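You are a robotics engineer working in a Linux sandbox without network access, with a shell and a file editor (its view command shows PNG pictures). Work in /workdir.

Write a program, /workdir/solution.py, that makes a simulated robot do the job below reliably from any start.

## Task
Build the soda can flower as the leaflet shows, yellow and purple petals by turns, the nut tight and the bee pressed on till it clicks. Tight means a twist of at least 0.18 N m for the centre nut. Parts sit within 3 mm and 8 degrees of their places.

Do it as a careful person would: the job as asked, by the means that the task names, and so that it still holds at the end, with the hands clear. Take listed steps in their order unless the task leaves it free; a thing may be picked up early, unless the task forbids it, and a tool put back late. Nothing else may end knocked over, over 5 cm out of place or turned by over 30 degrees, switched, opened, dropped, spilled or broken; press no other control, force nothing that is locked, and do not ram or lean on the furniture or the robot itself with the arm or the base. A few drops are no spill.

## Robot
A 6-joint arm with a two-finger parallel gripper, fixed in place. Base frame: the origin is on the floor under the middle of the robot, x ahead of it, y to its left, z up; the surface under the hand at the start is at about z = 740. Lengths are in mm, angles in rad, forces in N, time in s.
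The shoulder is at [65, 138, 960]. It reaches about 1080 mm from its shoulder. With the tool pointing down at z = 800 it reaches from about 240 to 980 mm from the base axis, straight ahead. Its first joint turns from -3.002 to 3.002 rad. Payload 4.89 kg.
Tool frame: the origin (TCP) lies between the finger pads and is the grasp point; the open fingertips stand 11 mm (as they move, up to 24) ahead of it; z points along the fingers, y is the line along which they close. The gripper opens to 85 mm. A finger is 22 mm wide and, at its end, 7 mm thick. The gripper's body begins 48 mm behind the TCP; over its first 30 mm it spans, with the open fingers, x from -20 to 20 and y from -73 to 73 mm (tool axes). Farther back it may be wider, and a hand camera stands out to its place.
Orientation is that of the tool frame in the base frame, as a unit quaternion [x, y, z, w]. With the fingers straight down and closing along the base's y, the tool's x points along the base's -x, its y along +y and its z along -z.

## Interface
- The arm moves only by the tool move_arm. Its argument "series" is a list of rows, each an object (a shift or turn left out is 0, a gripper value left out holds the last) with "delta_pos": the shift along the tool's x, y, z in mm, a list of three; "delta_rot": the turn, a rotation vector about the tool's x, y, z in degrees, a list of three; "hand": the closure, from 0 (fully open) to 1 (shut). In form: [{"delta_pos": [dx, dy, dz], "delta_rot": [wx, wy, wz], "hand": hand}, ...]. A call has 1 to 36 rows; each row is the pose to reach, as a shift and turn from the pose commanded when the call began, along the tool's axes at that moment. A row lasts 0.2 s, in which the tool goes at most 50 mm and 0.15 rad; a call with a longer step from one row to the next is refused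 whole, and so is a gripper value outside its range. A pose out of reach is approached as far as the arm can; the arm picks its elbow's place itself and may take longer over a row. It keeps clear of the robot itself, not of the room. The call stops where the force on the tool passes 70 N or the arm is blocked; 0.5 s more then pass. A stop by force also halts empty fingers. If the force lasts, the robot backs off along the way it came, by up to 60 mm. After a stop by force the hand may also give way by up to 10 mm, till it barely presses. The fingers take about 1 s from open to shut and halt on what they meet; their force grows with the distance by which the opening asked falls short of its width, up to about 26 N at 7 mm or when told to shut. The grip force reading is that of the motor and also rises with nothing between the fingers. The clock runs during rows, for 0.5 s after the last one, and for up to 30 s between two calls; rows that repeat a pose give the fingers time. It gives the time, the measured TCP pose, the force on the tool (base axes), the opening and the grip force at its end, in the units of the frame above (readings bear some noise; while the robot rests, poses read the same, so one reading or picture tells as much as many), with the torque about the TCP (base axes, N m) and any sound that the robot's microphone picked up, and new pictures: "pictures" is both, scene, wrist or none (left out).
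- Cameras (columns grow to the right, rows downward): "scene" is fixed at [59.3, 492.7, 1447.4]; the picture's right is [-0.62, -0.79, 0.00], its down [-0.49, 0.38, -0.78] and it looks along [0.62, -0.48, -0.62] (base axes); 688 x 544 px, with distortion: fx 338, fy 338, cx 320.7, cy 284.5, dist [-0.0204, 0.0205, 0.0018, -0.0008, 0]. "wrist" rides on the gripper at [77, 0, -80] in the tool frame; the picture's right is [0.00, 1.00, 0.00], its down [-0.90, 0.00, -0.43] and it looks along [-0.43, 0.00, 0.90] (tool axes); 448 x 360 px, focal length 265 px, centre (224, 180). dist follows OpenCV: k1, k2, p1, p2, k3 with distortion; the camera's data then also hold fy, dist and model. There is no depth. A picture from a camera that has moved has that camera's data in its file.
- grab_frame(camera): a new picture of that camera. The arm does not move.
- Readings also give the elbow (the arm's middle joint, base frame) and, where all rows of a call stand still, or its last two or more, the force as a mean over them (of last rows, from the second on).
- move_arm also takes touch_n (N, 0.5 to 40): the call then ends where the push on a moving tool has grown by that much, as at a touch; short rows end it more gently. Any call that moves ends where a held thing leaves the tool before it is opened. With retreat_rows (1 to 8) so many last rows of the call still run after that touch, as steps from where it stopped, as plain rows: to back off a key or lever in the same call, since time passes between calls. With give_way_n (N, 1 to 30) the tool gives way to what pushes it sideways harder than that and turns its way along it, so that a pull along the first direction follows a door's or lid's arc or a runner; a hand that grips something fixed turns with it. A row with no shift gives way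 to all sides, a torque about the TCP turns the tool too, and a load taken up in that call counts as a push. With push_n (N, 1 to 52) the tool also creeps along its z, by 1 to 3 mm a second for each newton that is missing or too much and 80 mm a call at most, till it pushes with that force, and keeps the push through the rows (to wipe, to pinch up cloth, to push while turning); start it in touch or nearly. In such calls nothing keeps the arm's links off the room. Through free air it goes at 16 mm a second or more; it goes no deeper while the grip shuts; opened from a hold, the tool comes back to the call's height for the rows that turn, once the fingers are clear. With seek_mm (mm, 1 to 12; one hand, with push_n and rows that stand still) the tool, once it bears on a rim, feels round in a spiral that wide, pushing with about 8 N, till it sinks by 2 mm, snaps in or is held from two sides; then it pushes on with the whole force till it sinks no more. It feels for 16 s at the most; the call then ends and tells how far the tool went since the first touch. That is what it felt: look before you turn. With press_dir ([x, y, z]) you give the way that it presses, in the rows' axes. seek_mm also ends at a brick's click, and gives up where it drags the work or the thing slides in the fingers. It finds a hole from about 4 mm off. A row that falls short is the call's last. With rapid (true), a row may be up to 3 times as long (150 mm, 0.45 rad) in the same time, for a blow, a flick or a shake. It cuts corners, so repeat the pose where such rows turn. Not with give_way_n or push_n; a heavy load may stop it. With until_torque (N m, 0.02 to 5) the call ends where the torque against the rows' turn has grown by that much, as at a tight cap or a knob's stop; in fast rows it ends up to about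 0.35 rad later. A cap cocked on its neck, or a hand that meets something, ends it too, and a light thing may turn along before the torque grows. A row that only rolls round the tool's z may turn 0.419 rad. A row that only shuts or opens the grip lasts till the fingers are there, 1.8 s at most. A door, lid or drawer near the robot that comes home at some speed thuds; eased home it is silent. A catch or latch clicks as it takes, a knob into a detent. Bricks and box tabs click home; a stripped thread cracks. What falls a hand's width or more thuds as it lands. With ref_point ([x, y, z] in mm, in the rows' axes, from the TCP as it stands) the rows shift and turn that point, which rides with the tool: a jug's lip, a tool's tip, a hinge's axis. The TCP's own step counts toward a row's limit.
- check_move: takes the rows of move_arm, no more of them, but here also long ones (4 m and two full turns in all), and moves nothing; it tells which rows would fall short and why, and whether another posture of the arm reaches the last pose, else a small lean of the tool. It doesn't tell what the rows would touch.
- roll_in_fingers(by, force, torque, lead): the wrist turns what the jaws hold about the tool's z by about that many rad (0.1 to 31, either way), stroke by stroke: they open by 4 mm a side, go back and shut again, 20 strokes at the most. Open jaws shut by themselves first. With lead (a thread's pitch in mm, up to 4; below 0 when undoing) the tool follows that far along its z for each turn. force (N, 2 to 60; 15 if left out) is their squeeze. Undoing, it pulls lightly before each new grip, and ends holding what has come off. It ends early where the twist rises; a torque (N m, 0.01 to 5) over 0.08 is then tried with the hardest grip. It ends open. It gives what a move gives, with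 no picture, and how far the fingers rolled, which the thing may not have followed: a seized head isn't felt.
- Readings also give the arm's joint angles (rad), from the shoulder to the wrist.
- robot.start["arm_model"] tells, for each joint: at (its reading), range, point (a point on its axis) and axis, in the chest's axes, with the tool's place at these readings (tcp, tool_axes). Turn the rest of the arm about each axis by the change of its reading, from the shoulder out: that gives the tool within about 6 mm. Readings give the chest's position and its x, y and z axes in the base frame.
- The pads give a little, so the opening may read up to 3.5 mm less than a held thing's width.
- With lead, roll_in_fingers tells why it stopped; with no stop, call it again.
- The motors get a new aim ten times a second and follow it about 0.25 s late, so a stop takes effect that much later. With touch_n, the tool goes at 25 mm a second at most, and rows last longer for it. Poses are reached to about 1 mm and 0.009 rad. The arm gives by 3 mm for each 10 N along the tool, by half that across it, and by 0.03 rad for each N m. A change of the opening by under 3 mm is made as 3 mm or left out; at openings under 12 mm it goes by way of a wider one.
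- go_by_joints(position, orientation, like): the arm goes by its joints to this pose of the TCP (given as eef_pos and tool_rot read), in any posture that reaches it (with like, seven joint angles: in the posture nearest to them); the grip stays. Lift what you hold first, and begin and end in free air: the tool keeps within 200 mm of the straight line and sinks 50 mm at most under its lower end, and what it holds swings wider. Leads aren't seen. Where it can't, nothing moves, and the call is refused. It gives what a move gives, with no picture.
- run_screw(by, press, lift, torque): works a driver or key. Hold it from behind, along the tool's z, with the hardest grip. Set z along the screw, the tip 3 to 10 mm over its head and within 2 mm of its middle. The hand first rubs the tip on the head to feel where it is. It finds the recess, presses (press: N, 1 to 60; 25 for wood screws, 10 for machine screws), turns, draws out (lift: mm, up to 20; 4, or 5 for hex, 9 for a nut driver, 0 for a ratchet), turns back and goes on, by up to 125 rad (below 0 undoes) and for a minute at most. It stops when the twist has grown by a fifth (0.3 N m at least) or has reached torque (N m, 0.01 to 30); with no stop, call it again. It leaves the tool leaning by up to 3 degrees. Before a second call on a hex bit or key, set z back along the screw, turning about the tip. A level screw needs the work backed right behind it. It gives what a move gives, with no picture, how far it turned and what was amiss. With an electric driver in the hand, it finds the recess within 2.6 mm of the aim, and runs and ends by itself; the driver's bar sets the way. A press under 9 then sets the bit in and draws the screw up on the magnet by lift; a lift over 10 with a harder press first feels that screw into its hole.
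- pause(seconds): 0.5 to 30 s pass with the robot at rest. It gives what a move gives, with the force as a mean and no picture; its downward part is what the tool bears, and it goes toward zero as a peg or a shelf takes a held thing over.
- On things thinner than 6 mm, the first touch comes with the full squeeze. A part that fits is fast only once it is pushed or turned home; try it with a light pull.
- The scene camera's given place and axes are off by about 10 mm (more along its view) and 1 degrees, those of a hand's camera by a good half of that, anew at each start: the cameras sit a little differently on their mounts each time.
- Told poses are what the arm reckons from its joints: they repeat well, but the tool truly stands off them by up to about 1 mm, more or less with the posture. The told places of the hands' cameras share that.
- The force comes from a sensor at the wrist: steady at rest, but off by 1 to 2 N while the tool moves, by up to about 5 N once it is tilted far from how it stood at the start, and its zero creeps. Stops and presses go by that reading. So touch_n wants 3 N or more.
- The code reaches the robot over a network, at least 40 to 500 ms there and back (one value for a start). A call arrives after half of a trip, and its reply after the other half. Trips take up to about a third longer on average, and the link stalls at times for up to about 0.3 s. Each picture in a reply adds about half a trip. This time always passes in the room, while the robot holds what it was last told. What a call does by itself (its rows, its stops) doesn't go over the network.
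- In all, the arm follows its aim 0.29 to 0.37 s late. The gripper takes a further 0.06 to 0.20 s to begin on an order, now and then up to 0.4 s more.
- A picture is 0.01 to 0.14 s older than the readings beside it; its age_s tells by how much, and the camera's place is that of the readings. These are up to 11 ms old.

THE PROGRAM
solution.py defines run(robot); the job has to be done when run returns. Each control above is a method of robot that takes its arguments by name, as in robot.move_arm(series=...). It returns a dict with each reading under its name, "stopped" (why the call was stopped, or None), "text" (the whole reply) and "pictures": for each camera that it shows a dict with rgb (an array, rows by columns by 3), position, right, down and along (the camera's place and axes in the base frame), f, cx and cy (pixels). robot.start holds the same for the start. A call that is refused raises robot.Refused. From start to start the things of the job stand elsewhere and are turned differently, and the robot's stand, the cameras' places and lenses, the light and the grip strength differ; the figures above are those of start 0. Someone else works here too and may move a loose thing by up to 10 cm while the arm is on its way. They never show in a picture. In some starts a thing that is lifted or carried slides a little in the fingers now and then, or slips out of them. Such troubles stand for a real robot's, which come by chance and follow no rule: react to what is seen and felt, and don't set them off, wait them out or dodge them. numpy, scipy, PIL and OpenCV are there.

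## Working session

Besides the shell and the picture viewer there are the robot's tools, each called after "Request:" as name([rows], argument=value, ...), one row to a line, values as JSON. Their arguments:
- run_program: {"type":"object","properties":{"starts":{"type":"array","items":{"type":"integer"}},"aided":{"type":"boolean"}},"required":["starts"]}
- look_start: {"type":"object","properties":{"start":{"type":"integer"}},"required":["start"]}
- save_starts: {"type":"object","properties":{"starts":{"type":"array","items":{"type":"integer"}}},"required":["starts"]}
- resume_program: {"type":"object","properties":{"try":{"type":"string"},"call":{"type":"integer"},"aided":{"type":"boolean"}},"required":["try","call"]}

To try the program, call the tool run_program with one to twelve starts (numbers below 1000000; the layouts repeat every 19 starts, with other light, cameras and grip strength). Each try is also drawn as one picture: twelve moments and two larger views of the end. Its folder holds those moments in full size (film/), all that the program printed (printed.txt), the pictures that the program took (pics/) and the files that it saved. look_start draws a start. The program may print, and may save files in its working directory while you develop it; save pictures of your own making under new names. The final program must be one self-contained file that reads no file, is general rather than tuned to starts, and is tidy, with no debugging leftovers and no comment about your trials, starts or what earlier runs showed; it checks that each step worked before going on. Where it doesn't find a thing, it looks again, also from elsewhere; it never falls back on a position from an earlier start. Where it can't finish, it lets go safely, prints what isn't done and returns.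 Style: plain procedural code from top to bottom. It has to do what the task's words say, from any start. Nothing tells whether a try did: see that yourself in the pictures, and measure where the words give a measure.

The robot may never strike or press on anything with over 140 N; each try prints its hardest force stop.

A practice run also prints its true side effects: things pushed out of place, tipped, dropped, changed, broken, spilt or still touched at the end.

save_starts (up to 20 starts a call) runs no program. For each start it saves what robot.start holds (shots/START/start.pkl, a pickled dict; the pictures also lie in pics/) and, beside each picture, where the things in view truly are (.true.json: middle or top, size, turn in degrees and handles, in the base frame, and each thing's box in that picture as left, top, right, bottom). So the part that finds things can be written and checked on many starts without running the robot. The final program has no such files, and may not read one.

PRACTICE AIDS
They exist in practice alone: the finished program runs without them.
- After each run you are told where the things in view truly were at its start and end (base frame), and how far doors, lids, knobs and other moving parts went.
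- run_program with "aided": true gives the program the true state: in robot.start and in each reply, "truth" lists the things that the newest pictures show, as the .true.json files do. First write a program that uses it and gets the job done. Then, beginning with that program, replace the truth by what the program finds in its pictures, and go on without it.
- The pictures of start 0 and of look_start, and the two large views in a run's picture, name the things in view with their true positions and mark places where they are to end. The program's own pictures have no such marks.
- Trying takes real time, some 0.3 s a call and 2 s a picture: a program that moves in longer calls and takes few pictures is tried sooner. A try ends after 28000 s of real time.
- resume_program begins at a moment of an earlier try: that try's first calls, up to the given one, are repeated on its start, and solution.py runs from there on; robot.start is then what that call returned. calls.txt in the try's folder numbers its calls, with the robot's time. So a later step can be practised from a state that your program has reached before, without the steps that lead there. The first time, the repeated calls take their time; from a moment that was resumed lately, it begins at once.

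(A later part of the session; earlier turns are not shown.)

```bash
cd /workdir && cat src/50_survey.py src/60_plan.py src/80_run.py
```

```text
# ---------------------------------------------------------------- finding the parts

CELL = 6.0
GRID = np.stack(np.meshgrid(np.arange(180, 1230, CELL), np.arange(-860, 600, CELL), [TABLE_Z], indexing="ij"), -1)[:, :, 0]
NEEDED = {"stand": 1, "hub": 1, "spacer": 3, "leaves": 2, "calyx": 1, "dome": 1, "nut": 1, "bee": 1, "yellow": 5, "purple": 5}
PETALS = ("yellow", "purple")
TUMBLED = {"petal on its side": PETALS, "overturned petal": PETALS, "spacer on its side": ("spacer",)}


def cell_of(point):
    index = np.round((np.asarray(point)[:2] - GRID[0, 0, :2]) / CELL).astype(int)
    return tuple(np.clip(index, 0, np.array(GRID.shape[:2]) - 1))


def morph(mask, operation, radius):
    return cv2.morphologyEx(mask.astype(np.uint8), operation, disc(round(radius / CELL))) > 0


def map_table(views):
    """Maps where the table is, where it is bare, and where wood, paper or something big stands on it."""
    labels = np.array([labels_at(view, GRID) for view in views])
    seen = np.maximum((labels != HIDDEN).sum(0), 1)
    bare = morph(among(labels, "table").sum(0) > 0.2 * seen, cv2.MORPH_OPEN, 6)
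    _, patches, stats, _ = cv2.connectedComponentsWithStats(bare.astype(np.uint8))
    bare = patches == 1 + stats[1:, cv2.CC_STAT_AREA].argmax()
    corners = cv2.boxPoints(cv2.minAreaRect(cv2.findNonZero(bare.astype(np.uint8))))
    top = cv2.fillConvexPoly(np.zeros(bare.shape, np.uint8), np.round(corners).astype(np.int32), 1) > 0
    covered = top & ~morph(bare, cv2.MORPH_OPEN, 12)
    big = morph(morph(covered, cv2.MORPH_OPEN, 80), cv2.MORPH_DILATE, 36) & covered
    wood = sum(among(labels_at(view, GRID + 19 * UP), "wood") for view in views) > 0.55 * seen
    state.table = SimpleNamespace(top=top, bare=bare, big=big, wood=wood, white=among(labels, "white grey").sum(0) > 0.5 * seen)


def views_of(point, views, count):
    """The nearest views that show the point and what is round it."""
    showing = [view for view in views if np.mean(labels_at(view, point + ring(25, 0, 6)) != HIDDEN) > 0.8]
    return sorted(showing, key=lambda view: np.linalg.norm(view.eye - point))[:count]


def seeds_for(kind, views):
    """Places on the table where patches of the part's colours lie."""
    near_table = morph(state.table.bare, cv2.MORPH_DILATE, 72) & ~state.table.big
    seeds = []
    for names, height, least, most in SHAPES[kind].seeds:
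        points = np.array([point for view in views for point in blobs(view, names, TABLE_Z + height, least, most)
                           if near_table[cell_of(point)] and angle_between(view.eye - point, UP) < 50])
        while len(points):
            near = np.linalg.norm(points[:, None] - points, axis=2) < 8 + np.sqrt(least) / 6
            group = near[near.sum(1).argmax()]
            seeds.append(points[group].mean(0))
            points = points[~group]
    return seeds


def middle_of(kind, pose):
    return pose[0] + pose[1] @ SHAPES[kind].middle


def spread_of(kind, shift, twist):
    """How far a loose part may be off a guess: three shifts and three turns."""
    shape = SHAPES[kind]
    return [shift, shift, 0.2 + 0.7 * shift * shape.play, twist * shape.play, twist * shape.play, twist if shape.period else 0]


def search_part(kind, seed, views):
    """The best match for a part near the seed, from the colours alone."""
    shape = SHAPES[kind]
    turns = [(attitude(yaw, pitch, roll), z) for pitch, roll, z in shape.rests
             for yaw in np.arange(0, shape.period or 1, 3 if kind == "hub" else 12)]
    guesses = [(level(seed, TABLE_Z + z) + shift - R @ shape.middle, R)
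               for R, z in turns for shift in [0 * UP, *ring(4.5, 0, 6), *ring(9, 0, 10)]]
    return search_pose(shape.marks, guesses, views, spread_of(kind, 2.8, 5))


def measure_part(kind, pose, views):
    """Fits a loose part to the views; gives how sure the fit is, and the pose."""
    shape = SHAPES[kind]
    share, pose = fit_pose(shape.outline, pose, views, spread_of(kind, 4, 5.5), reaches=(3, 2, 1.5))
    return pose_match(shape.marks, pose, views) ** 2 * (0.5 + 0.5 * share), pose


def find_parts(kind, views, least, count=4):
    """All parts of a kind that the views show, the surest first; each is fitted to so many views."""
    found = []
    for seed in seeds_for(kind, views):
        near = views_of(seed, views, count)
        score, pose = search_part(kind, seed, near) if near else (0, None)
        if score ** 2 > least:
            score, pose = measure_part(kind, pose, near)
            found.append(SimpleNamespace(kind=kind, score=score, pose=pose))
    parts = []
    for part in sorted(found, key=lambda part: -part.score):
        if part.score > least and all(apart(middle_of(kind, part.pose), middle_of(kind, other.pose)) > 18 for other in parts):
            parts.append(part)
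    return parts


# ---------------------------------------------------------------- calibration

def calibrate(views, hub):
    """Finds how the camera really sits on the hand from the hub's slots; gives the views that showed them, and the misfit."""
    def hub_pose(x):
        return hub.pose[0] + [x[6], x[7], 0.0], turn([0, 0, x[8]]) @ hub.pose[1]

    points, tangents = hub_outline(UP)
    sightings = []
    for view in views:
        place_camera(view, state.mount)
        seeds = [hub.pose[0]] + [seed for seed in blobs(view, "wood white", TABLE_Z + 12, 6500, 15000) if apart(seed, hub.pose[0]) < 40]
        score, pose = max((search_part("hub", seed, [view]) for seed in seeds), key=lambda fit: fit[0])
        share, (p, R) = fit_pose(hub_outline, pose, [view], [5, 5, 15, 1, 1, 3], reaches=(4, 2.5, 2, 1.5))
        if score > 0.5 and share > 0.6:
            R = R @ turn([0, 0, -36 * round(heading(hub.pose[1].T @ R[:, 0]) / 36)])
            pixels, normals, weight = edges_near(view, points @ R.T + p, tangents @ R.T, 1.5)
            sightings.append((view, pixels, normals, weight * (labels_at(view, points @ R.T + p) != HIDDEN)))

    def misfit(x):
        p, R = hub_pose(x)
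        errors = [x[:6] / [8, 8, 12, 0.7, 0.7, 0.7]]
        for view, pixels, normals, weight in sightings:
            place_camera(view, x[:6])
            errors.append(((project(view, points @ R.T + p) - pixels) * normals).sum(1) * weight)
        return np.concatenate(errors)

    result = least_squares(misfit, np.r_[state.mount, 0, 0, 0], loss="soft_l1", f_scale=0.5)
    state.mount, hub.pose = result.x[:6], hub_pose(result.x)
    return [sighting[0] for sighting in sightings], np.median(abs(result.fun))


# ---------------------------------------------------------------- keeping clear

ROOMY = 10.0


def spheres_of(kind, pose):
    bulk = np.array(SHAPES[kind].bulk, float)
    return np.column_stack([bulk[:, :3] @ pose[1].T + pose[0], bulk[:, 3]])


def footprint(spheres, margin):
    mask = np.zeros(GRID.shape[:2], np.uint8)
    for sphere in spheres:
        cv2.circle(mask, [int(index) for index in cell_of(sphere)[::-1]], round((sphere[3] + margin) / CELL), 1, -1)
    return mask > 0


def scenery(without=None, built=None):
    """Spheres round the stand, what is built on it and the loose parts."""
    things = [("stand", (state.stand, np.eye(3)))]
    things += [(kind, shifted(pose, state.stand)) for kind, pose in (state.built.values() if built is None else built)]
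    things += [(part.kind, part.pose) for part in state.loose if part is not without]
    return np.vstack([spheres_of(kind, pose) for kind, pose in things])


def map_obstacles():
    """Fills racks, leaning leaflets, the wall and all unknown things with points."""
    table = state.table
    solid = table.top & ~table.bare
    rack = morph(solid & table.wood & ~table.big, cv2.MORPH_OPEN, 6)
    for part in state.loose:
        rack &= part.kind in PETALS or ~footprint(spheres_of(part.kind, part.pose), 8 if part.kind in TUMBLED else 14)
    other = solid & ~footprint(scenery(), 14) & ~morph(rack, cv2.MORPH_DILATE, 18)
    near_clutter = morph(table.big & table.wood, cv2.MORPH_DILATE, 150) & ~morph(table.big, cv2.MORPH_DILATE, 18)
    slim = morph(other & near_clutter & morph(table.top, cv2.MORPH_ERODE, 48), cv2.MORPH_OPEN, 6)
    other = morph(other, cv2.MORPH_OPEN, 12) | morph(slim, cv2.MORPH_DILATE, 18)
    paper = other & table.big & (cv2.blur(table.white.astype(np.float32), (9, 9)) > 0.25)
    height = np.where(other, 910.0, np.where(rack, 758.0, 0.0))
    depth = np.zeros(paper.shape[1])
    for row in range(len(paper)):
        depth = (depth + CELL) * other[row]
        height[row] = np.where(paper[row], np.minimum(TABLE_Z + 1.8 * depth, 1020), height[row])
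    wall = np.nonzero(table.bare.any(1))[0].max() + 2
    height[wall:wall + 1] = 1400
    tops = np.column_stack([GRID[height > 0][:, :2], height[height > 0]])
    rim = height - cv2.erode(height, np.ones((3, 3), np.uint8)) > 15
    sides = [GRID[rim & (height > z)] + (z - TABLE_Z) * UP for z in range(750, 1400, 10)]
    state.obstacles = cKDTree(np.vstack([tops, *sides, [(0, 0, 0)]]))


def hand_spheres(gap):
    """Spheres round the hand in the tool frame; the first twelve are the fingertips."""
    half, tip = gap / 2, fingertip(gap)
    spheres = [(x, s * (half + 3.5), tip - z, 3.5) for s in (-1, 1) for x in (-7.5, 0, 7.5) for z in (3.5, 11)]
    for s in (-1, 1):
        spheres += [(x, s * (half + 7), tip - 22, 7) for x in (-5, 5)]
        spheres += [(0, s * (half + 12), tip - 38, 13), (0, s * max(half + 16, 38), -38, 18),
                    (0, s * (40 + 0.15 * gap), -62, 22), (0, s * 18, -68, 22)]
    return np.array(spheres + [(0, 0, z, 42) for z in (-112, -145, -180, -212)] + [(82, 0, -92, 27), (52, 0, -104, 20)])


def clearance(pose, gap, spheres, load=None):
    """Room in mm round hand, wrist and load at a tool pose; below zero where it collides or is out of reach."""
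    p, R = pose
    _, last, spare, links = arm_posture(p, R)
    if spare < 0 or abs(last) > 172:
        return -1000.0
    body = hand_spheres(gap) if load is None else np.vstack([hand_spheres(gap), load])
    centres = np.vstack([p + body[:, :3] @ R.T, links])
    room = np.minimum(state.obstacles.query(centres, distance_upper_bound=120)[0], centres[:, 2] - TABLE_Z)
    room = np.minimum(room, (cdist(centres, spheres[:, :3]) - spheres[:, 3]).min(1)) - np.r_[body[:, 3], [60] * len(links)]
    room[:12] = np.where(room[:12] < 2, 4 * room[:12] + 4, room[:12] + 10)
    return room.min()


def within_reach(pose, z, pull=0.0):
    """The pose lifted to the height z and drawn towards the robot until the arm reaches it."""
    inward = -unit(level(pose[0] - state.shoulder, 0))
    p = level(pose[0], max(z, pose[0][2])) + pull * inward
    for _ in range(25):
        if -np.inf < arm_posture(p, pose[1])[2] < 12:
            p = p + 12 * inward
    return p, pose[1]


def travel(goal, gap=None, look=False):
    """Goes to a tool pose by the first way that has room; tells whether the arm got there."""
    start, spheres = state.aim, scenery()
    width = max(finger_gap(), gap or 0)
    load = spheres_of(state.load.kind, state.load.held) if state.load else None
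    wanted = min(18, clearance(start, width, spheres, load) - 1, clearance(goal, width, spheres, load) - 1)
    ways = [[]] + [[within_reach(start, z, pull), within_reach(goal, z, pull)]
                   for pull in (0, 60, 160) for z in (max(start[0][2], goal[0][2], 880), 1010, 1070)]
    best_room, best_poses = -np.inf, None
    for way in ways:
        corners = [start] + [via for via in way if min(np.linalg.norm(via[0] - end[0]) for end in (start, goal)) > 3] + [goal]
        legs = list(zip(corners, corners[1:]))
        room = min(clearance(pose, width, spheres, load) for leg in legs for pose in poses_between(*leg, step=18))
        if room > best_room:
            best_room, best_poses = room, [pose for leg in legs for pose in poses_between(*leg) + [leg[1]]]
        if room >= wanted:
            break
    return best_room > min(wanted, 0) - 3 and run_poses(best_poses, gap=gap, look=look)


def roomiest(options, room_of):
    """Of (penalty, choice) pairs the choice with the least penalty, counting lack of room as one too."""
    best_cost, best = np.inf, None
    for penalty, choice in sorted(options, key=lambda option: option[0]):
        if penalty >= best_cost:
            break
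        room = room_of(choice)
        if room > 0 and penalty + 3 * max(0.0, ROOMY - room) < best_cost:
            best_cost, best = penalty + 3 * max(0.0, ROOMY - room), choice
    return best, best_cost


def viewpoint(target, towards_eye, distance, gap=85):
    """A free tool pose whose camera looks at the target from about this direction."""
    options = []
    for yaw in range(-180, 180, 20):
        for pitch in (-30, -18, -6, 6, 18):
            R = downward(yaw, pitch)
            back = -R @ CAMERA_AXES[:, 2]
            for extra in (0, 50, 110):
                penalty = angle_between(back, towards_eye) + 0.15 * extra + 0.04 * swing(R, state.aim[1])
                options.append((penalty, (target + (distance + extra) * back - R @ CAMERA_AT, R)))
    spheres = scenery()
    return roomiest(options, lambda pose: clearance(pose, gap, spheres) - 10)[0]


# ---------------------------------------------------------------- the flower's plan

STACK = [("spacer", 52), ("leaves", 68), ("spacer", 80), ("leaves", 96), ("spacer", 108), ("calyx", 124), ("hub", 140)]
SEATS = {"dome": 153.5, "nut": 167.5, "bee": 184.0}


def slot_pose(index, hub):
    return compose(hub, (SLOT_RADIUS * spoke(36 * index) + HUB_THICK * UP, attitude(36 * index)))


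def whole_flower():
    """All parts up to the petals at their places, relative to the stand."""
    stack = [(kind, (z * UP, attitude(state.axis))) for kind, z in STACK]
    return stack + [(PETALS[index % 2], slot_pose(index, stack[-1][1])) for index in range(10)]


def hub_pose():
    return shifted(state.built["hub"][1], state.stand)


def places_for(kind):
    """The poses on the flower that the part may take now, each with its name."""
    if kind in PETALS:
        return [(index, slot_pose(index, hub_pose())) for index in range(PETALS.index(kind), 10, 2) if index not in state.built]
    yaw = heading(hub_pose()[1][:, 0]) if "hub" in state.built else state.axis
    period = 72 if kind == "bee" else SHAPES[kind].period or 12
    return [(kind, (level(state.stand, STEM_TOP + 5), attitude(yaw + offset))) for offset in range(0, 360, period)]


def grips_for(part, to_place):
    """Tool poses in the part's frame by which it can be taken, each with a penalty.

    Between its neighbours on the hub a petal has room only with the fingers in line with its blade.
    """
    shape = SHAPES[part.kind]
    tip = fingertip(shape.width)
    if part.kind in PETALS:
        yaws = [(side + offset, abs(offset) / 2) for side in (90, 270) for offset in (0, -12, 12)]
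        yaws = yaws if to_place else [(yaw, 0) for yaw in range(0, 360, 15)]
    elif part.kind == "leaves":
        yaws = [(side + offset, abs(offset) / 3) for side in (0, 180) for offset in (0, -15, 15, -30, 30)]
    elif part.kind == "bee":
        yaws = [(0, 0), (180, 0)]
    else:
        yaws = [(yaw, 0) for yaw in range(0, 360, 12)]
    grips = []
    for pitch in (0, -10, 10, -20, 20):
        point = (shape.tips + max(0.0, 11 * np.sin(np.radians(abs(pitch))) - 1)) * UP
        for yaw, penalty in yaws:
            R = downward(yaw, pitch)
            grips.append((penalty + abs(pitch) * (1.0 if part.kind in PETALS else 2.5), (point - tip * R[:, 2], R)))
    return grips


def turning_grips(part):
    """Like grips_for, for a tumbled part; the camera has to be on the side that comes up."""
    shape, grips = SHAPES[part.kind], []
    for back, edge in shape.turns:
        up = unit(part.pose[1][2] - (part.pose[1][2] @ back) * back)
        for rank, lean in enumerate(np.radians(shape.leans)):
            z, wide = -np.cos(lean) * up - np.sin(lean) * back, np.cos(lean) * back - np.sin(lean) * up
            point = edge * back + (shape.tips + 22 * np.sin(lean)) * up + 11 * wide
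            grips += [(3 * rank + 40 * (1 - s), (point - fingertip(shape.width) * z, np.column_stack([s * wide, np.cross(z, s * wide), z])))
                      for s in (-1, 1)]
    return grips


def failures_near(pose, distance):
    return sum(np.linalg.norm(pose[0] - tried[0]) < distance and swing(pose[1], tried[1]) < 25 for tried in state.failed)


def grip_room(part, grip, spheres):
    tool = compose(part.pose, grip)
    return min(clearance(backed(tool, distance), SHAPES[part.kind].opening, spheres) for distance in (0, 15, 35, 60))


def place_room(kind, tool, spheres):
    gap = SHAPES[kind].opening if kind in (*PETALS, *TUMBLED) else SHAPES[kind].width
    return min(clearance(shifted(tool, height * UP), gap, spheres) for height in (1, 30))


def choose_grip(part, places=None, built=None):
    """The best grip that has room on the table and, if places are given, at one of them; and its cost."""
    spheres = scenery(part, built)

    def room_of(grip):
        room = grip_room(part, grip, spheres)
        if room > 0 and places and not any(place_room(part.kind, compose(pose, grip), spheres) > 0 for _, pose in places):
            return -1.0
        return room

    def awkwardness(grip):
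        tool = compose(part.pose, grip)
        return abs(arm_posture(*tool)[1]) / 60 + 15 * failures_near(tool, 15)

    grips = turning_grips(part) if part.kind in TUMBLED else grips_for(part, bool(places))
    return roomiest([(penalty + awkwardness(grip), grip) for penalty, grip in grips], room_of)


def free_spots():
    """Bare places on the table, each with a penalty for being far off, cramped or near the flower."""
    bare = state.table.bare & ~footprint(scenery(), 0)
    room = cv2.distanceTransform(np.pad(bare, 1).astype(np.uint8), cv2.DIST_L2, 5)[1:-1, 1:-1] * CELL
    excess = (np.maximum(0, 105 - room) + np.maximum(0, 290 - np.linalg.norm(GRID - state.stand, axis=2))
              + np.maximum(0, abs(np.hypot(GRID[..., 0], GRID[..., 1]) - 600) - 200))
    cost = np.where(room > 45, np.linalg.norm(GRID - state.aim[0], axis=2) / 25 + excess / 2, np.inf)[::7, ::7].ravel()
    return [(cost[index], GRID[::7, ::7].reshape(-1, 3)[index]) for index in np.argsort(cost)[:50] if cost[index] < np.inf]


def resting_place(part):
    """The best pose in which to set the held part on the table, such that it is easy to take again."""
    shape, spots, spheres, options = SHAPES[part.kind], free_spots(), scenery(), []
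    tips = np.array([(x, s * (shape.opening / 2 + 7), fingertip(shape.width)) for x in (-11, 11) for s in (-1, 1)])
    hull = np.vstack([shape.hull, (tips - part.held[0]) @ part.held[1]])
    for penalty, pitch, roll in shape.downs:
        for yaw in range(0, 360, 20):
            R = attitude(yaw, pitch, roll)
            facing = heading(R[:, 0] if abs(R[2, 2]) > 0.7 else -R[:, 2])
            foot = level(-R @ (shape.hull.mean(0)), 1 - (hull @ R[2]).min())
            if (R @ part.held[1].T)[2, 2] < -0.1:
                options += [(penalty + cost + abs(wrap(facing - heading(spot))) / 20, (spot + foot, R)) for cost, spot in spots]
    return roomiest(options, lambda pose: -1 if failures_near(pose, 120) else place_room(part.kind, compose(pose, inverse(part.held)), spheres))[0]


# ---------------------------------------------------------------- the job

def next_step():
    """The name and kind of the first part that the leaflet still asks for."""
    steps = [("hub" if kind == "hub" else kind + str(seat), kind) for kind, seat in STACK]
    steps += [(index, colour) for first, colour in enumerate(PETALS) for index in range(first, 10, 2)]
    steps += [(kind, kind) for kind in SEATS]
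    return next((step for step in steps if step[0] not in state.built), None)


def clear_the_way():
    """Moves one part that the finished flower would overhang; tells whether there was one."""
    for part in state.loose:
        if part.kind in (*PETALS, *SEATS) and apart(part.pose[0], state.stand) < 230 and not getattr(part, "moved", False):
            if choose_grip(part, None, whole_flower())[1] > choose_grip(part)[1] + 14:
                pick_up(part)
                put_down()
                part.moved = True
                return True
    return False


def do_step(name, kind):
    parts = [part for part in state.loose if part.kind == kind]
    if not parts:
        raise Setback("no " + kind + " is in sight")
    places = places_for(kind)
    part = min(parts, key=lambda part: min(choose_grip(part, places)[1], 200) + 0.01 * apart(part.pose[0], state.stand))
    if choose_grip(part, places)[0] is None:
        pick_up(part)
        put_down()
    pick_up(part, places)
    if kind in PETALS:
        set_petal(part)
    elif kind == "nut":
        screw_nut(part)
    elif kind == "bee":
        press_bee(part)
    else:
        stack_ring(part, name, SEATS["dome"] if kind == "dome" else STACK[len(state.built)][1])
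    if kind in ("hub", *PETALS):
        find_flower()


def recover():
    """Sets down what is still in the hand and looks at everything afresh."""
    if state.load and finger_gap() > 8:
        rise()
        put_down()
    state.load = None
    if state.axis is None:
        get_bearings()
    else:
        views = look_round()
        take_stock(views)
        complete_stock(views)
    find_flower()


def build():
    surveys, lost = 0, True
    while next_step():
        try:
            if lost:
                surveys += 1
                recover()
            tumbled = [part for part in state.loose if part.kind in TUMBLED and choose_grip(part)[0]]
            lost = bool(tumbled)
            if tumbled and surveys < 20:
                pick_up(tumbled[0])
                put_down()
            elif state.built or not clear_the_way():
                do_step(*next_step())
        except Setback as setback:
            print("Setback:", setback)
            lost, state.setbacks = True, state.setbacks + [(len(state.built), str(setback))]
            if surveys > 24 or state.setbacks.count(state.setbacks[-1]) > 3:
                raise Stuck(setback)


def run(robot):
    state.robot, state.shoulder = robot, np.array(robot.start["chest position"]) + [60, 0, 0]
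    state.mount, state.tint, state.axis, state.stand, state.obstacles = np.zeros(6), None, None, 0 * UP, cKDTree([0 * UP])
    state.built, state.loose, state.load, state.failed, state.setbacks = {}, [], None, [], []
    take_reply(robot.start)
    try:
        build()
        print("The flower is built.")
    except Stuck as trouble:
        print("Not done from the", next_step()[1], "on:", trouble)
    try:
        if state.load and finger_gap() > 8:
            rise()
            put_down()
        rise()
    except (Stuck, Setback) as trouble:
        print("The hand is not free:", trouble)
```

```bash
cd /workdir && cat src/x_dev.py; echo ------; cat src/x_res4.py; echo -----; cat src/x_exp6.py; echo ----; cat dev.py; echo ----
```

```text
# ---- development wrapper
import pickle as _pk, time as _tm, os as _os, copy as _cp, traceback as _tb
_L = SimpleNamespace(n=0, fit=0, f=None, truth={})
def _log(*a):
    if _L.f is None: _L.f = open('log.txt', 'w')
    print(*a, file=_L.f, flush=True)
def _r(v, d=1): return '(' + ' '.join(('%.' + str(d) + 'f') % x for x in np.ravel(v)) + ')'
def _ypr(R): return Rotation.from_matrix(R).as_euler('ZYX', degrees=True)
def _ps(pose): return _r(pose[0]) + _r(_ypr(pose[1]))
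class _Robot:
    def __init__(s, r): s.r = r; s.start = r.start; s.Refused = r.Refused
    def __getattr__(s, name):
        def call(**k):
            rep = getattr(s.r, name)(**k); _L.n += 1
            heard = [l for l in rep['text'].split('\n') if l.startswith('heard')]
            st = (rep['stopped'] or '')[:110]
            if st.startswith('the force on the tool changed'): st = 'TOUCH'
            R = Rotation.from_quat(rep['tool_rot']).as_matrix() @ TOOL_DOWN
            _log('    #%d %.0fs' % (_L.n, rep['time_s']), name[:4], 'T' if 'touch_n' in k else '', _r(rep['eef_pos']), _r(_ypr(R), 0), 'F', _r(rep['wrist_force']), 'g', rep['finger_gap'], 'PIC' if rep.get('pictures') else '', st, *heard)
            if rep.get('pictures'):
                q = dict(rep); q['pictures'] = {'wrist': dict(rep['pictures']['wrist'])}
                q['pictures']['wrist']['rgb'] = cv2.imencode('.png', q['pictures']['wrist']['rgb'])[1]
                q['mount'], q['tint'] = state.mount, state.tint
                _pk.dump(q, open('r%03d.pkl' % _L.n, 'wb'))
            _L.last = rep
            return rep
        return call
def _wrap(name, before=None, after=None):
    f = globals()[name]
    def g(*a, **k):
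        if before: before(*a, **k)
        out = f(*a, **k)
        if after: after(out, *a, **k)
        return out
    globals()[name] = g
def _tv(out, reply): out.n = _L.n if reply is _L.last else -1; out.truth = reply.get('truth', [])
_wrap('take_view', after=_tv)
def _near(views, p):
    T = [t for v in views for t in getattr(v, 'truth', [])]
    if not T: return ''
    t = min(T, key=lambda t: np.linalg.norm(np.array(t['centre']) - p))
    return 'truth %s %s yaw %s tilt %s' % (t['name'][:8], _r(t['centre']), t.get('yaw'), t.get('tilt')) if np.linalg.norm(np.array(t['centre']) - p) < 60 else ''
def _fp(out, outline, guess, views, *a, **k):
    _L.last_fit = out; _L.best = max(getattr(_L, 'best', 0), out[0])
    if getattr(_L, 'quiet', 0): return
    _pk.dump([(v.n, project(v, visible_outline(outline, out[1], v)[0])) for v in views], open('f%03d_%d.pkl' % (_L.n, _L.fit), 'wb')); _L.fit += 1
    _log('   fit%d' % (_L.fit - 1), 'share %.2f' % out[0], _ps(out[1]), 'moved', _r(out[1][0] - guess[0]), _r(Rotation.from_matrix(out[1][1] @ guess[1].T).as_rotvec(degrees=True)))
_wrap('fit_pose', after=_fp)
def _q(d):
    def f(*a, **k): _L.quiet = getattr(_L, 'quiet', 0) + d
    return f
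for _n in ('find_parts', 'calibrate', 'track_hub', 'check_hold'): _wrap(_n, _q(1), _q(-1))
_wrap('calibrate', after=lambda out, *a: _log('  calib', len(out[0]), round(out[1], 2), _r(state.mount, 2)))
_wrap('take_stock', after=lambda out, *a: _log('  stock', *['%s%s%.2f' % (p.kind[:3], _r(p.pose[0], 0), p.score) for p in state.loose]))
_wrap('recheck', after=lambda out, part, views: _log('  recheck %.2f' % part.score, _near(views, middle_of(part.kind, part.pose))))
_wrap('check_hold', lambda part, v: setattr(_L, 'best', 0) or part.clearness == 0.3 and _log('  held before', _ps((part.gripped[0], TOOL_DOWN @ part.gripped[1]))), lambda out, part, v: _log('  held after ', _ps((part.held[0], TOOL_DOWN @ part.held[1])), '%.2f %.2f' % (_L.best, part.clearness)))
_wrap('measure_part', after=lambda out, kind, pose, views: kind in TUMBLED and not getattr(_L, 'quiet', 0) and _log('  measure', kind, '%.2f' % out[0], _ps(out[1])))
_wrap('look_closer', after=lambda out, v: _log('  closer', *['%s%s%.2f' % (p.kind, _ps(p.pose), p.score) for p in state.loose if p.kind in TUMBLED], 'missing', list(filter(is_missing, SHAPES))))
_wrap('resting_place', after=lambda out, part: _log('  resting', out and _ps(out)))
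_wrap('count_petals', after=lambda out, v: _log('  slots', ''.join(state.built[i][0][0] if i in state.built else '.' for i in range(10))))
_wrap('stem_top', after=lambda out, v: _log('  stem', _r(out - state.stand)))
_wrap('track_flower', after=lambda out, views: _log('  track', out, _ps(hub_pose()) if 'hub' in state.built else _r(state.stand), _near(views, level(state.stand, 890 if 'hub' in state.built else 837))))
def _ck():
    _pk.dump({k: v for k, v in vars(state).items() if k not in ('robot', 'reply')}, open('ck%03d.pkl' % _L.n, 'wb'))
_wrap('do_step', lambda name, kind: (_log('STEP', name, kind, '#%d' % _L.n), _ck()))
_wrap('pick_up', lambda part, *a: _log(' pick', part.kind, _ps(part.pose)))
for _n in ('look_closer', 'put_down', 'recover', 'find_flower', 'thread', 'set_petal', 'let_go'): _wrap(_n, lambda *a, _n=_n: _log(' ' + _n))
_print = print
def print(*a, **k):
    _print(*a, **k)
    if 'file' not in k: _log('PRINT', *a)
_run = run
def run(robot):
    try: _run(_Robot(robot))
    except Exception: _log(_tb.format_exc()); _print(_tb.format_exc()[-600:])
    _print('calls', _L.n, 'time', _L.last['time_s'])
------

def brief(r):
    P = [t for t in r.get('truth', []) if 'petal' in t['name'] and apart(t['centre'], state.stand) < 100 and t['centre'][2] > 780 and not 903 < t['centre'][2] < 915 or 'petal' in t['name'] and t['tilt'] > 60]
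    return "".join("X" if not 889 < t["centre"][2] < 903 else "o" if t["centre"][2] == 894 and 4 <= t["tilt"] <= 6 else "i" if t["centre"][2] == 895 and t["tilt"] <= 2 else "~" for t in P) + ''.join(' %d/%d' % (t['yaw'], t['tilt']) for t in r.get('truth', []) if 'hub' in t['name'])
def pic():
    run_poses([state.aim], look=True); return state.reply
_set = set_petal
def set_petal(part):
    n = sum(i in state.built for i in range(10))
    if n not in _L.skip:
        index, seat = best_place(places_for(part.kind), 0, imbalance)
        show_load(shifted(seat, 55 * seat[1][:, 0] + 62 * UP))
        views, across = [], seat[1][:, 1]
        for shift in (45 * UP + 22 * across, 45 * UP - 22 * across, 32 * UP):
            views = line_up(shifted(slot_pose(index, hub_pose()), shift), views)
        hub = hub_pose(); _print('n', n, end=': ')
        for k in range(_L.count):
            seat = slot_pose(index, (hub[0], hub[1] @ attitude(np.degrees((0.9 + 0.55 * k) * (-1) ** n / 44))))
            h = 13.5 + hover(holding_at(shifted(seat, 13.5 * UP)), part.held[0] + part.held[1] @ TAB_END, 0.25)
            sink(h - 1.2, 9)
            run_poses([shifted(state.aim, s * (h - 1.2) * UP) for s in (.3, .6, .85, 1, 1)])
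            b = brief(pic()); _print(b, end=' | ')
            if 'X' in b: state.load = None; raise Stuck('lost')
        _print()
        move(shifted(state.aim, 30 * UP))
    _set(part)
    b = brief(state.reply); _print('real', n + 1, b)
    if 'X' in b: raise Stuck('lost')
def _run(robot):
    q = open('/workdir/queue.txt').read().split('\n'); open('/workdir/queue.txt', 'w').write('\n'.join(q[1:]))
    ck, _L.skip, _L.count = eval(q[0])
    vars(state).update(_pk.load(open('/workdir/runs/' + ck, 'rb')))
    state.robot = robot
    take_reply(robot.pause(seconds=0.5))
    try:
        while next_step()[1] in PETALS: do_step(*next_step())
    except (Stuck, Setback) as e: _print(e)
-----

def _petals(rep):
    return ' '.join('%s%d:%d/%d' % (t['name'][0], t['yaw'], t['centre'][2], t['tilt']) for t in rep.get('truth', []) if 'petal' in t['name'] and t['centre'][2] > 780)
def _poll(tag, rep):
    _log('   POLL', tag, rep.get('time_s'), _petals(rep), *[l for l in rep['text'].split('\n') if l.startswith('heard')], [(t['centre'], t['yaw'], t['tilt']) for t in rep.get('truth', []) if 'hub' in t['name']])
def _b(gap, clear):
    _L.pet = state.load.kind in PETALS and state.aim[0][2] > 880
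    if _L.pet:
        index = list(state.built)[-1]; seat = slot_pose(index, hub_pose())
        rel = compose(inverse(seat), compose(tool_pose(), state.load.held))
        _log('VARIANT', 0, 's%d' % index, _r(rel[0] + rel[1] @ TAB_END, 2), '+' if state.load.held[1][0, 1] > 0 else '-')
        run_poses([state.aim], look=True); _poll('in', state.reply)
_wrap('let_go', _b, lambda out, *a: 'hub' in state.built and _poll('up', state.reply))
_wrap('find_flower', None, lambda out: 'hub' in state.built and _poll('wait', state.reply))
----
import glob,sys,time,pickle
for f in sorted(glob.glob('/workdir/src/[0-9]*.py')): exec(compile(open(f).read(),f,'exec'))
from tl import ld,sheet
PAL=np.uint8([(120,150,120),(255,255,255),(160,160,170),(230,180,120),(255,240,0),(0,200,0),(170,0,220),(110,50,20),(255,90,40),(0,0,0),(0,0,120)])
def pal(v):
    l=v.labels; im=PAL[np.log2(np.maximum(l&1023,1)).astype(int)].copy(); im[l&1024>0]//=2; im[l==HIDDEN]=(0,0,120); return im
def load(s,names=None):
    R=[ld(f'/workdir/data/{s}/s{k}.pkl') for k in range(15)]
    state.tint=table_tint([r['pictures']['wrist']['rgb'] for r in R[:10]]); state.mount=np.zeros(6)
    state.shoulder=np.array([60,0,960.])
    return [take_view(r) for r in R]
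def rgb(v): return v.smooth.clip(0,255).astype(np.uint8)
def crop(v,p,outl=(),half=60,s=3,img=None):
    c=project(v,np.array(p,float)); im=cv2.getRectSubPix(rgb(v) if img is None else img,(2*half,2*half),tuple(map(float,c)))
    im=cv2.resize(im,None,fx=s,fy=s,interpolation=cv2.INTER_CUBIC)
    for o,pose in outl:
        for u,w in (project(v,visible_outline(o,pose,v)[0])-c+half)*s-.5: cv2.circle(im,(int(round(u)),int(round(w))),1,(255,0,0),-1)
    return im
def rv(d,n):
    r=ld(f'/workdir/runs/{d.replace("/","_start")}/r{n:03d}.pkl'); r['pictures']['wrist']['rgb']=cv2.imdecode(r['pictures']['wrist']['rgb'],1)
    state.tint,state.mount=(r['tint'] if r['tint'] is not None else rv(d,20 if n<20 else n+3) and state.tint),r['mount']; v=take_view(r); v.n=n; v.truth=r.get('truth',[]); v.rgb=r['pictures']['wrist']['rgb']; return v
import re
def nums(s): return [np.array(list(map(float,g.split()))) for g in re.findall(r'\(([-\d. ]+)\)',s)]
def pose_of(p,e): return p,Rotation.from_euler('ZYX',e,degrees=True).as_matrix()
def holds(d):
    """(n, held before, hub fit) for first in-hand petal views of a run"""
    L=open(f'/workdir/runs/{d.replace("/","_start")}/log.txt').read().split('\n'); out=[]; kind=None; n=0; first=False
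    for i,l in enumerate(L):
        if l.startswith(' pick'): kind=l.split()[1]; first=True
        if l.startswith('    #'): n=int(l.split()[0][1:])
        if l.startswith('  held before') and first:
            first=False; p,e=nums(l); p,R=pose_of(p,e); out.append((kind,n,(p,TOOL_DOWN@R),pose_of(*nums(L[i+3])[:2])))
    return out
def resid(v,points,tangents,reach=3):
    pix,nrm,w=edges_near(v,points,tangents,reach); e=((pix-project(v,points))*nrm).sum(1)
    return np.where((w>0.3)&(labels_at(v,points)!=HIDDEN),e,np.nan),nrm
----
```

```bash
cd /workdir && for d in 037_start8 037_start4 035_start39 035_start54 035_start49; do echo == $d; awk '/^STEP dome/{f=1} f' runs/$d/log.txt | grep -E '^STEP|roll|POLL|heard| let_go| thread|PRINT' | cut -c1-230; done; sed -n 1,400p runs/037_start4/calls.txt | head -3
```

```text
== 037_start8
STEP dome dome #523
 thread
 let_go
   POLL up 1054.8 y168:894/5 y-48:894/5 y24:895/1 y98:895/1 y-120:895/1 p62:895/1 p-157:895/1 [([657.0, -150.0, 892.0], -84.0, 0)]
STEP nut nut #542
 thread
    #557 1148s roll  (656.5 -150.6 940.9) (-178 0 0) F (-0.1 -1.2 -1.3) g 41.2  
    #558 1211s roll  (656.1 -149.7 938.8) (-178 -0 1) F (-1.0 -1.2 -1.2) g 39.2  
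    #559 1246s roll  (656.6 -149.8 938.3) (-40 -1 -1) F (-0.4 -1.1 -1.0) g 39.2  the twist at the wrist rose to the torque asked for
STEP bee bee #560
 thread
    #577 1278s move  (656.1 -149.8 958.4) (-43 -1 -0) F (-2.7 0.1 10.7) g 47.5   heard: snap
 let_go
   POLL up 1281.9 y166:894/5 y-50:894/5 y22:896/1 y94:896/1 y-122:896/1 p58:896/1 p-158:896/1 [([657.0, -150.0, 893.0], -86.0, 0)]
PRINT The flower is built.
== 037_start4
STEP dome dome #579
 thread
 let_go
   POLL up 1305.5 y37:895/1 y-34:894/5 y-178:894/5 y-106:894/5 y110:894/5 p-70:894/5 p146:894/5 [([692.0, -144.0, 892.0], 110.0, 0)]
STEP nut nut #596
 thread
    #611 1402s roll  (692.8 -143.8 938.0) (-180 -0 -0) F (0.7 0.9 0.0) g 38.7  
    #612 1468s roll  (692.4 -144.0 934.5) (-180 0 -1) F (0.7 0.2 -1.3) g 38.7  
    #613 1504s roll  (692.6 -144.1 933.5) (-31 1 1) F (0.6 0.5 -0.5) g 38.7  the twist at the wrist rose to the torque asked for
STEP bee bee #614
 thread
    #630 1537s move  (692.1 -143.2 958.7) (-40 -0 0) F (1.8 -0.2 9.2) g 47.7   heard: snap
 let_go
   POLL up 1542.1 y-36:894/5 y-180:894/5 y-108:894/5 y108:894/5 p-72:894/5 p144:894/5 [([692.0, -144.0, 893.0], 108.0, 0)]
PRINT The flower is built.
== 035_start39
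STEP dome dome #435
 thread
 let_go
   POLL up 948.9 y45:894/5 y-171:894/5 y117:894/5 y-27:894/5 y-99:894/5 p-63:894/5 p81:894/5 [([757.0, 25.0, 892.0], 117.0, 0)]
STEP nut nut #452
 thread
    #468 1045s roll  (756.5 24.8 938.5) (-161 -0 1) F (0.4 -1.1 0.4) g 38.8  
    #469 1110s roll  (757.1 24.7 935.9) (-161 -0 0) F (0.6 -1.0 0.0) g 38.8  
    #470 1146s roll  (757.6 25.1 936.0) (-22 0 -0) F (0.1 0.1 -0.8) g 38.8  the twist at the wrist rose to the torque asked for
STEP bee bee #471
 thread
    #490 1181s move  (757.2 25.7 958.1) (-24 -0 -0) F (-0.2 -2.3 10.1) g 47.6   heard: snap
 let_go
   POLL up 1185.4 y41:894/5 y-175:894/5 y105:922/39 y-31:894/5 y-103:894/5 p-67:895/17 p77:894/5 [([757.0, 26.0, 893.0], 113.0, 0)]
PRINT The flower is built.
== 035_start54
STEP dome dome #396
 thread
 let_go
   POLL up 955.7 y-126:894/5 y90:894/5 y18:894/5 y-54:896/10 y162:894/5 p-90:894/5 p54:894/5 p-161:894/17 [([619.0, -228.0, 892.0], 162.0, 0)]
STEP nut nut #415
 thread
    #448 1081s roll  (618.1 -228.0 935.7) (169 -1 -1) F (-0.2 0.2 -0.2) g 38.7  
    #449 1145s roll  (618.4 -228.1 932.7) (169 -1 -1) F (0.5 -1.2 0.0) g 38.7  
    #450 1179s roll  (618.2 -228.3 933.5) (-53 1 0) F (0.6 -0.9 -0.2) g 39.0  the twist at the wrist rose to the torque asked for heard: thud
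STEP bee bee #451
 thread
    #469 1216s move  (618.2 -228.1 958.1) (-50 -0 -0) F (0.0 -1.5 10.6) g 47.7   heard: snap
 let_go
   POLL up 1220.8 y-166:924/48 y61:894/5 y-11:894/5 y-142:914/90 y133:894/5 p-119:896/2 p25:894/5 p169:894/5 [([619.0, -229.0, 893.0], 133.0, 0)]
PRINT The flower is built.
== 035_start49
STEP dome dome #474
 thread
 let_go
   POLL up 1067.1 y129:894/5 y-159:894/5 y-15:894/5 y57:894/5 y-87:894/5 p165:894/5 p21:894/5 [([475.0, -98.0, 892.0], -51.0, 0)]
STEP nut nut #492
 thread
    #508 1160s roll  (475.6 -98.5 938.6) (-180 -1 -0) F (0.6 0.6 0.2) g 41.2  
    #509 1223s roll  (475.2 -98.5 935.4) (-180 -1 -1) F (0.6 0.2 0.1) g 39.1  
    #510 1257s roll  (475.9 -98.9 935.3) (-29 1 0) F (1.2 0.2 0.8) g 39.1  the twist at the wrist rose to the torque asked for
STEP bee bee #511
 thread
    #540 1308s move  (474.7 -97.8 957.8) (-53 0 0) F (-1.8 1.7 14.1) g 47.7   heard: snap
 let_go
   POLL up 1311.7 y129:894/5 y-159:894/5 y-15:894/5 y57:894/5 y-87:894/5 p165:894/5 p21:894/5 [([475.0, -98.0, 893.0], -51.0, 0)]
PRINT The flower is built.
1 1.4 s move_arm
2 2.9 s move_arm
3 6.0 s move_arm
```

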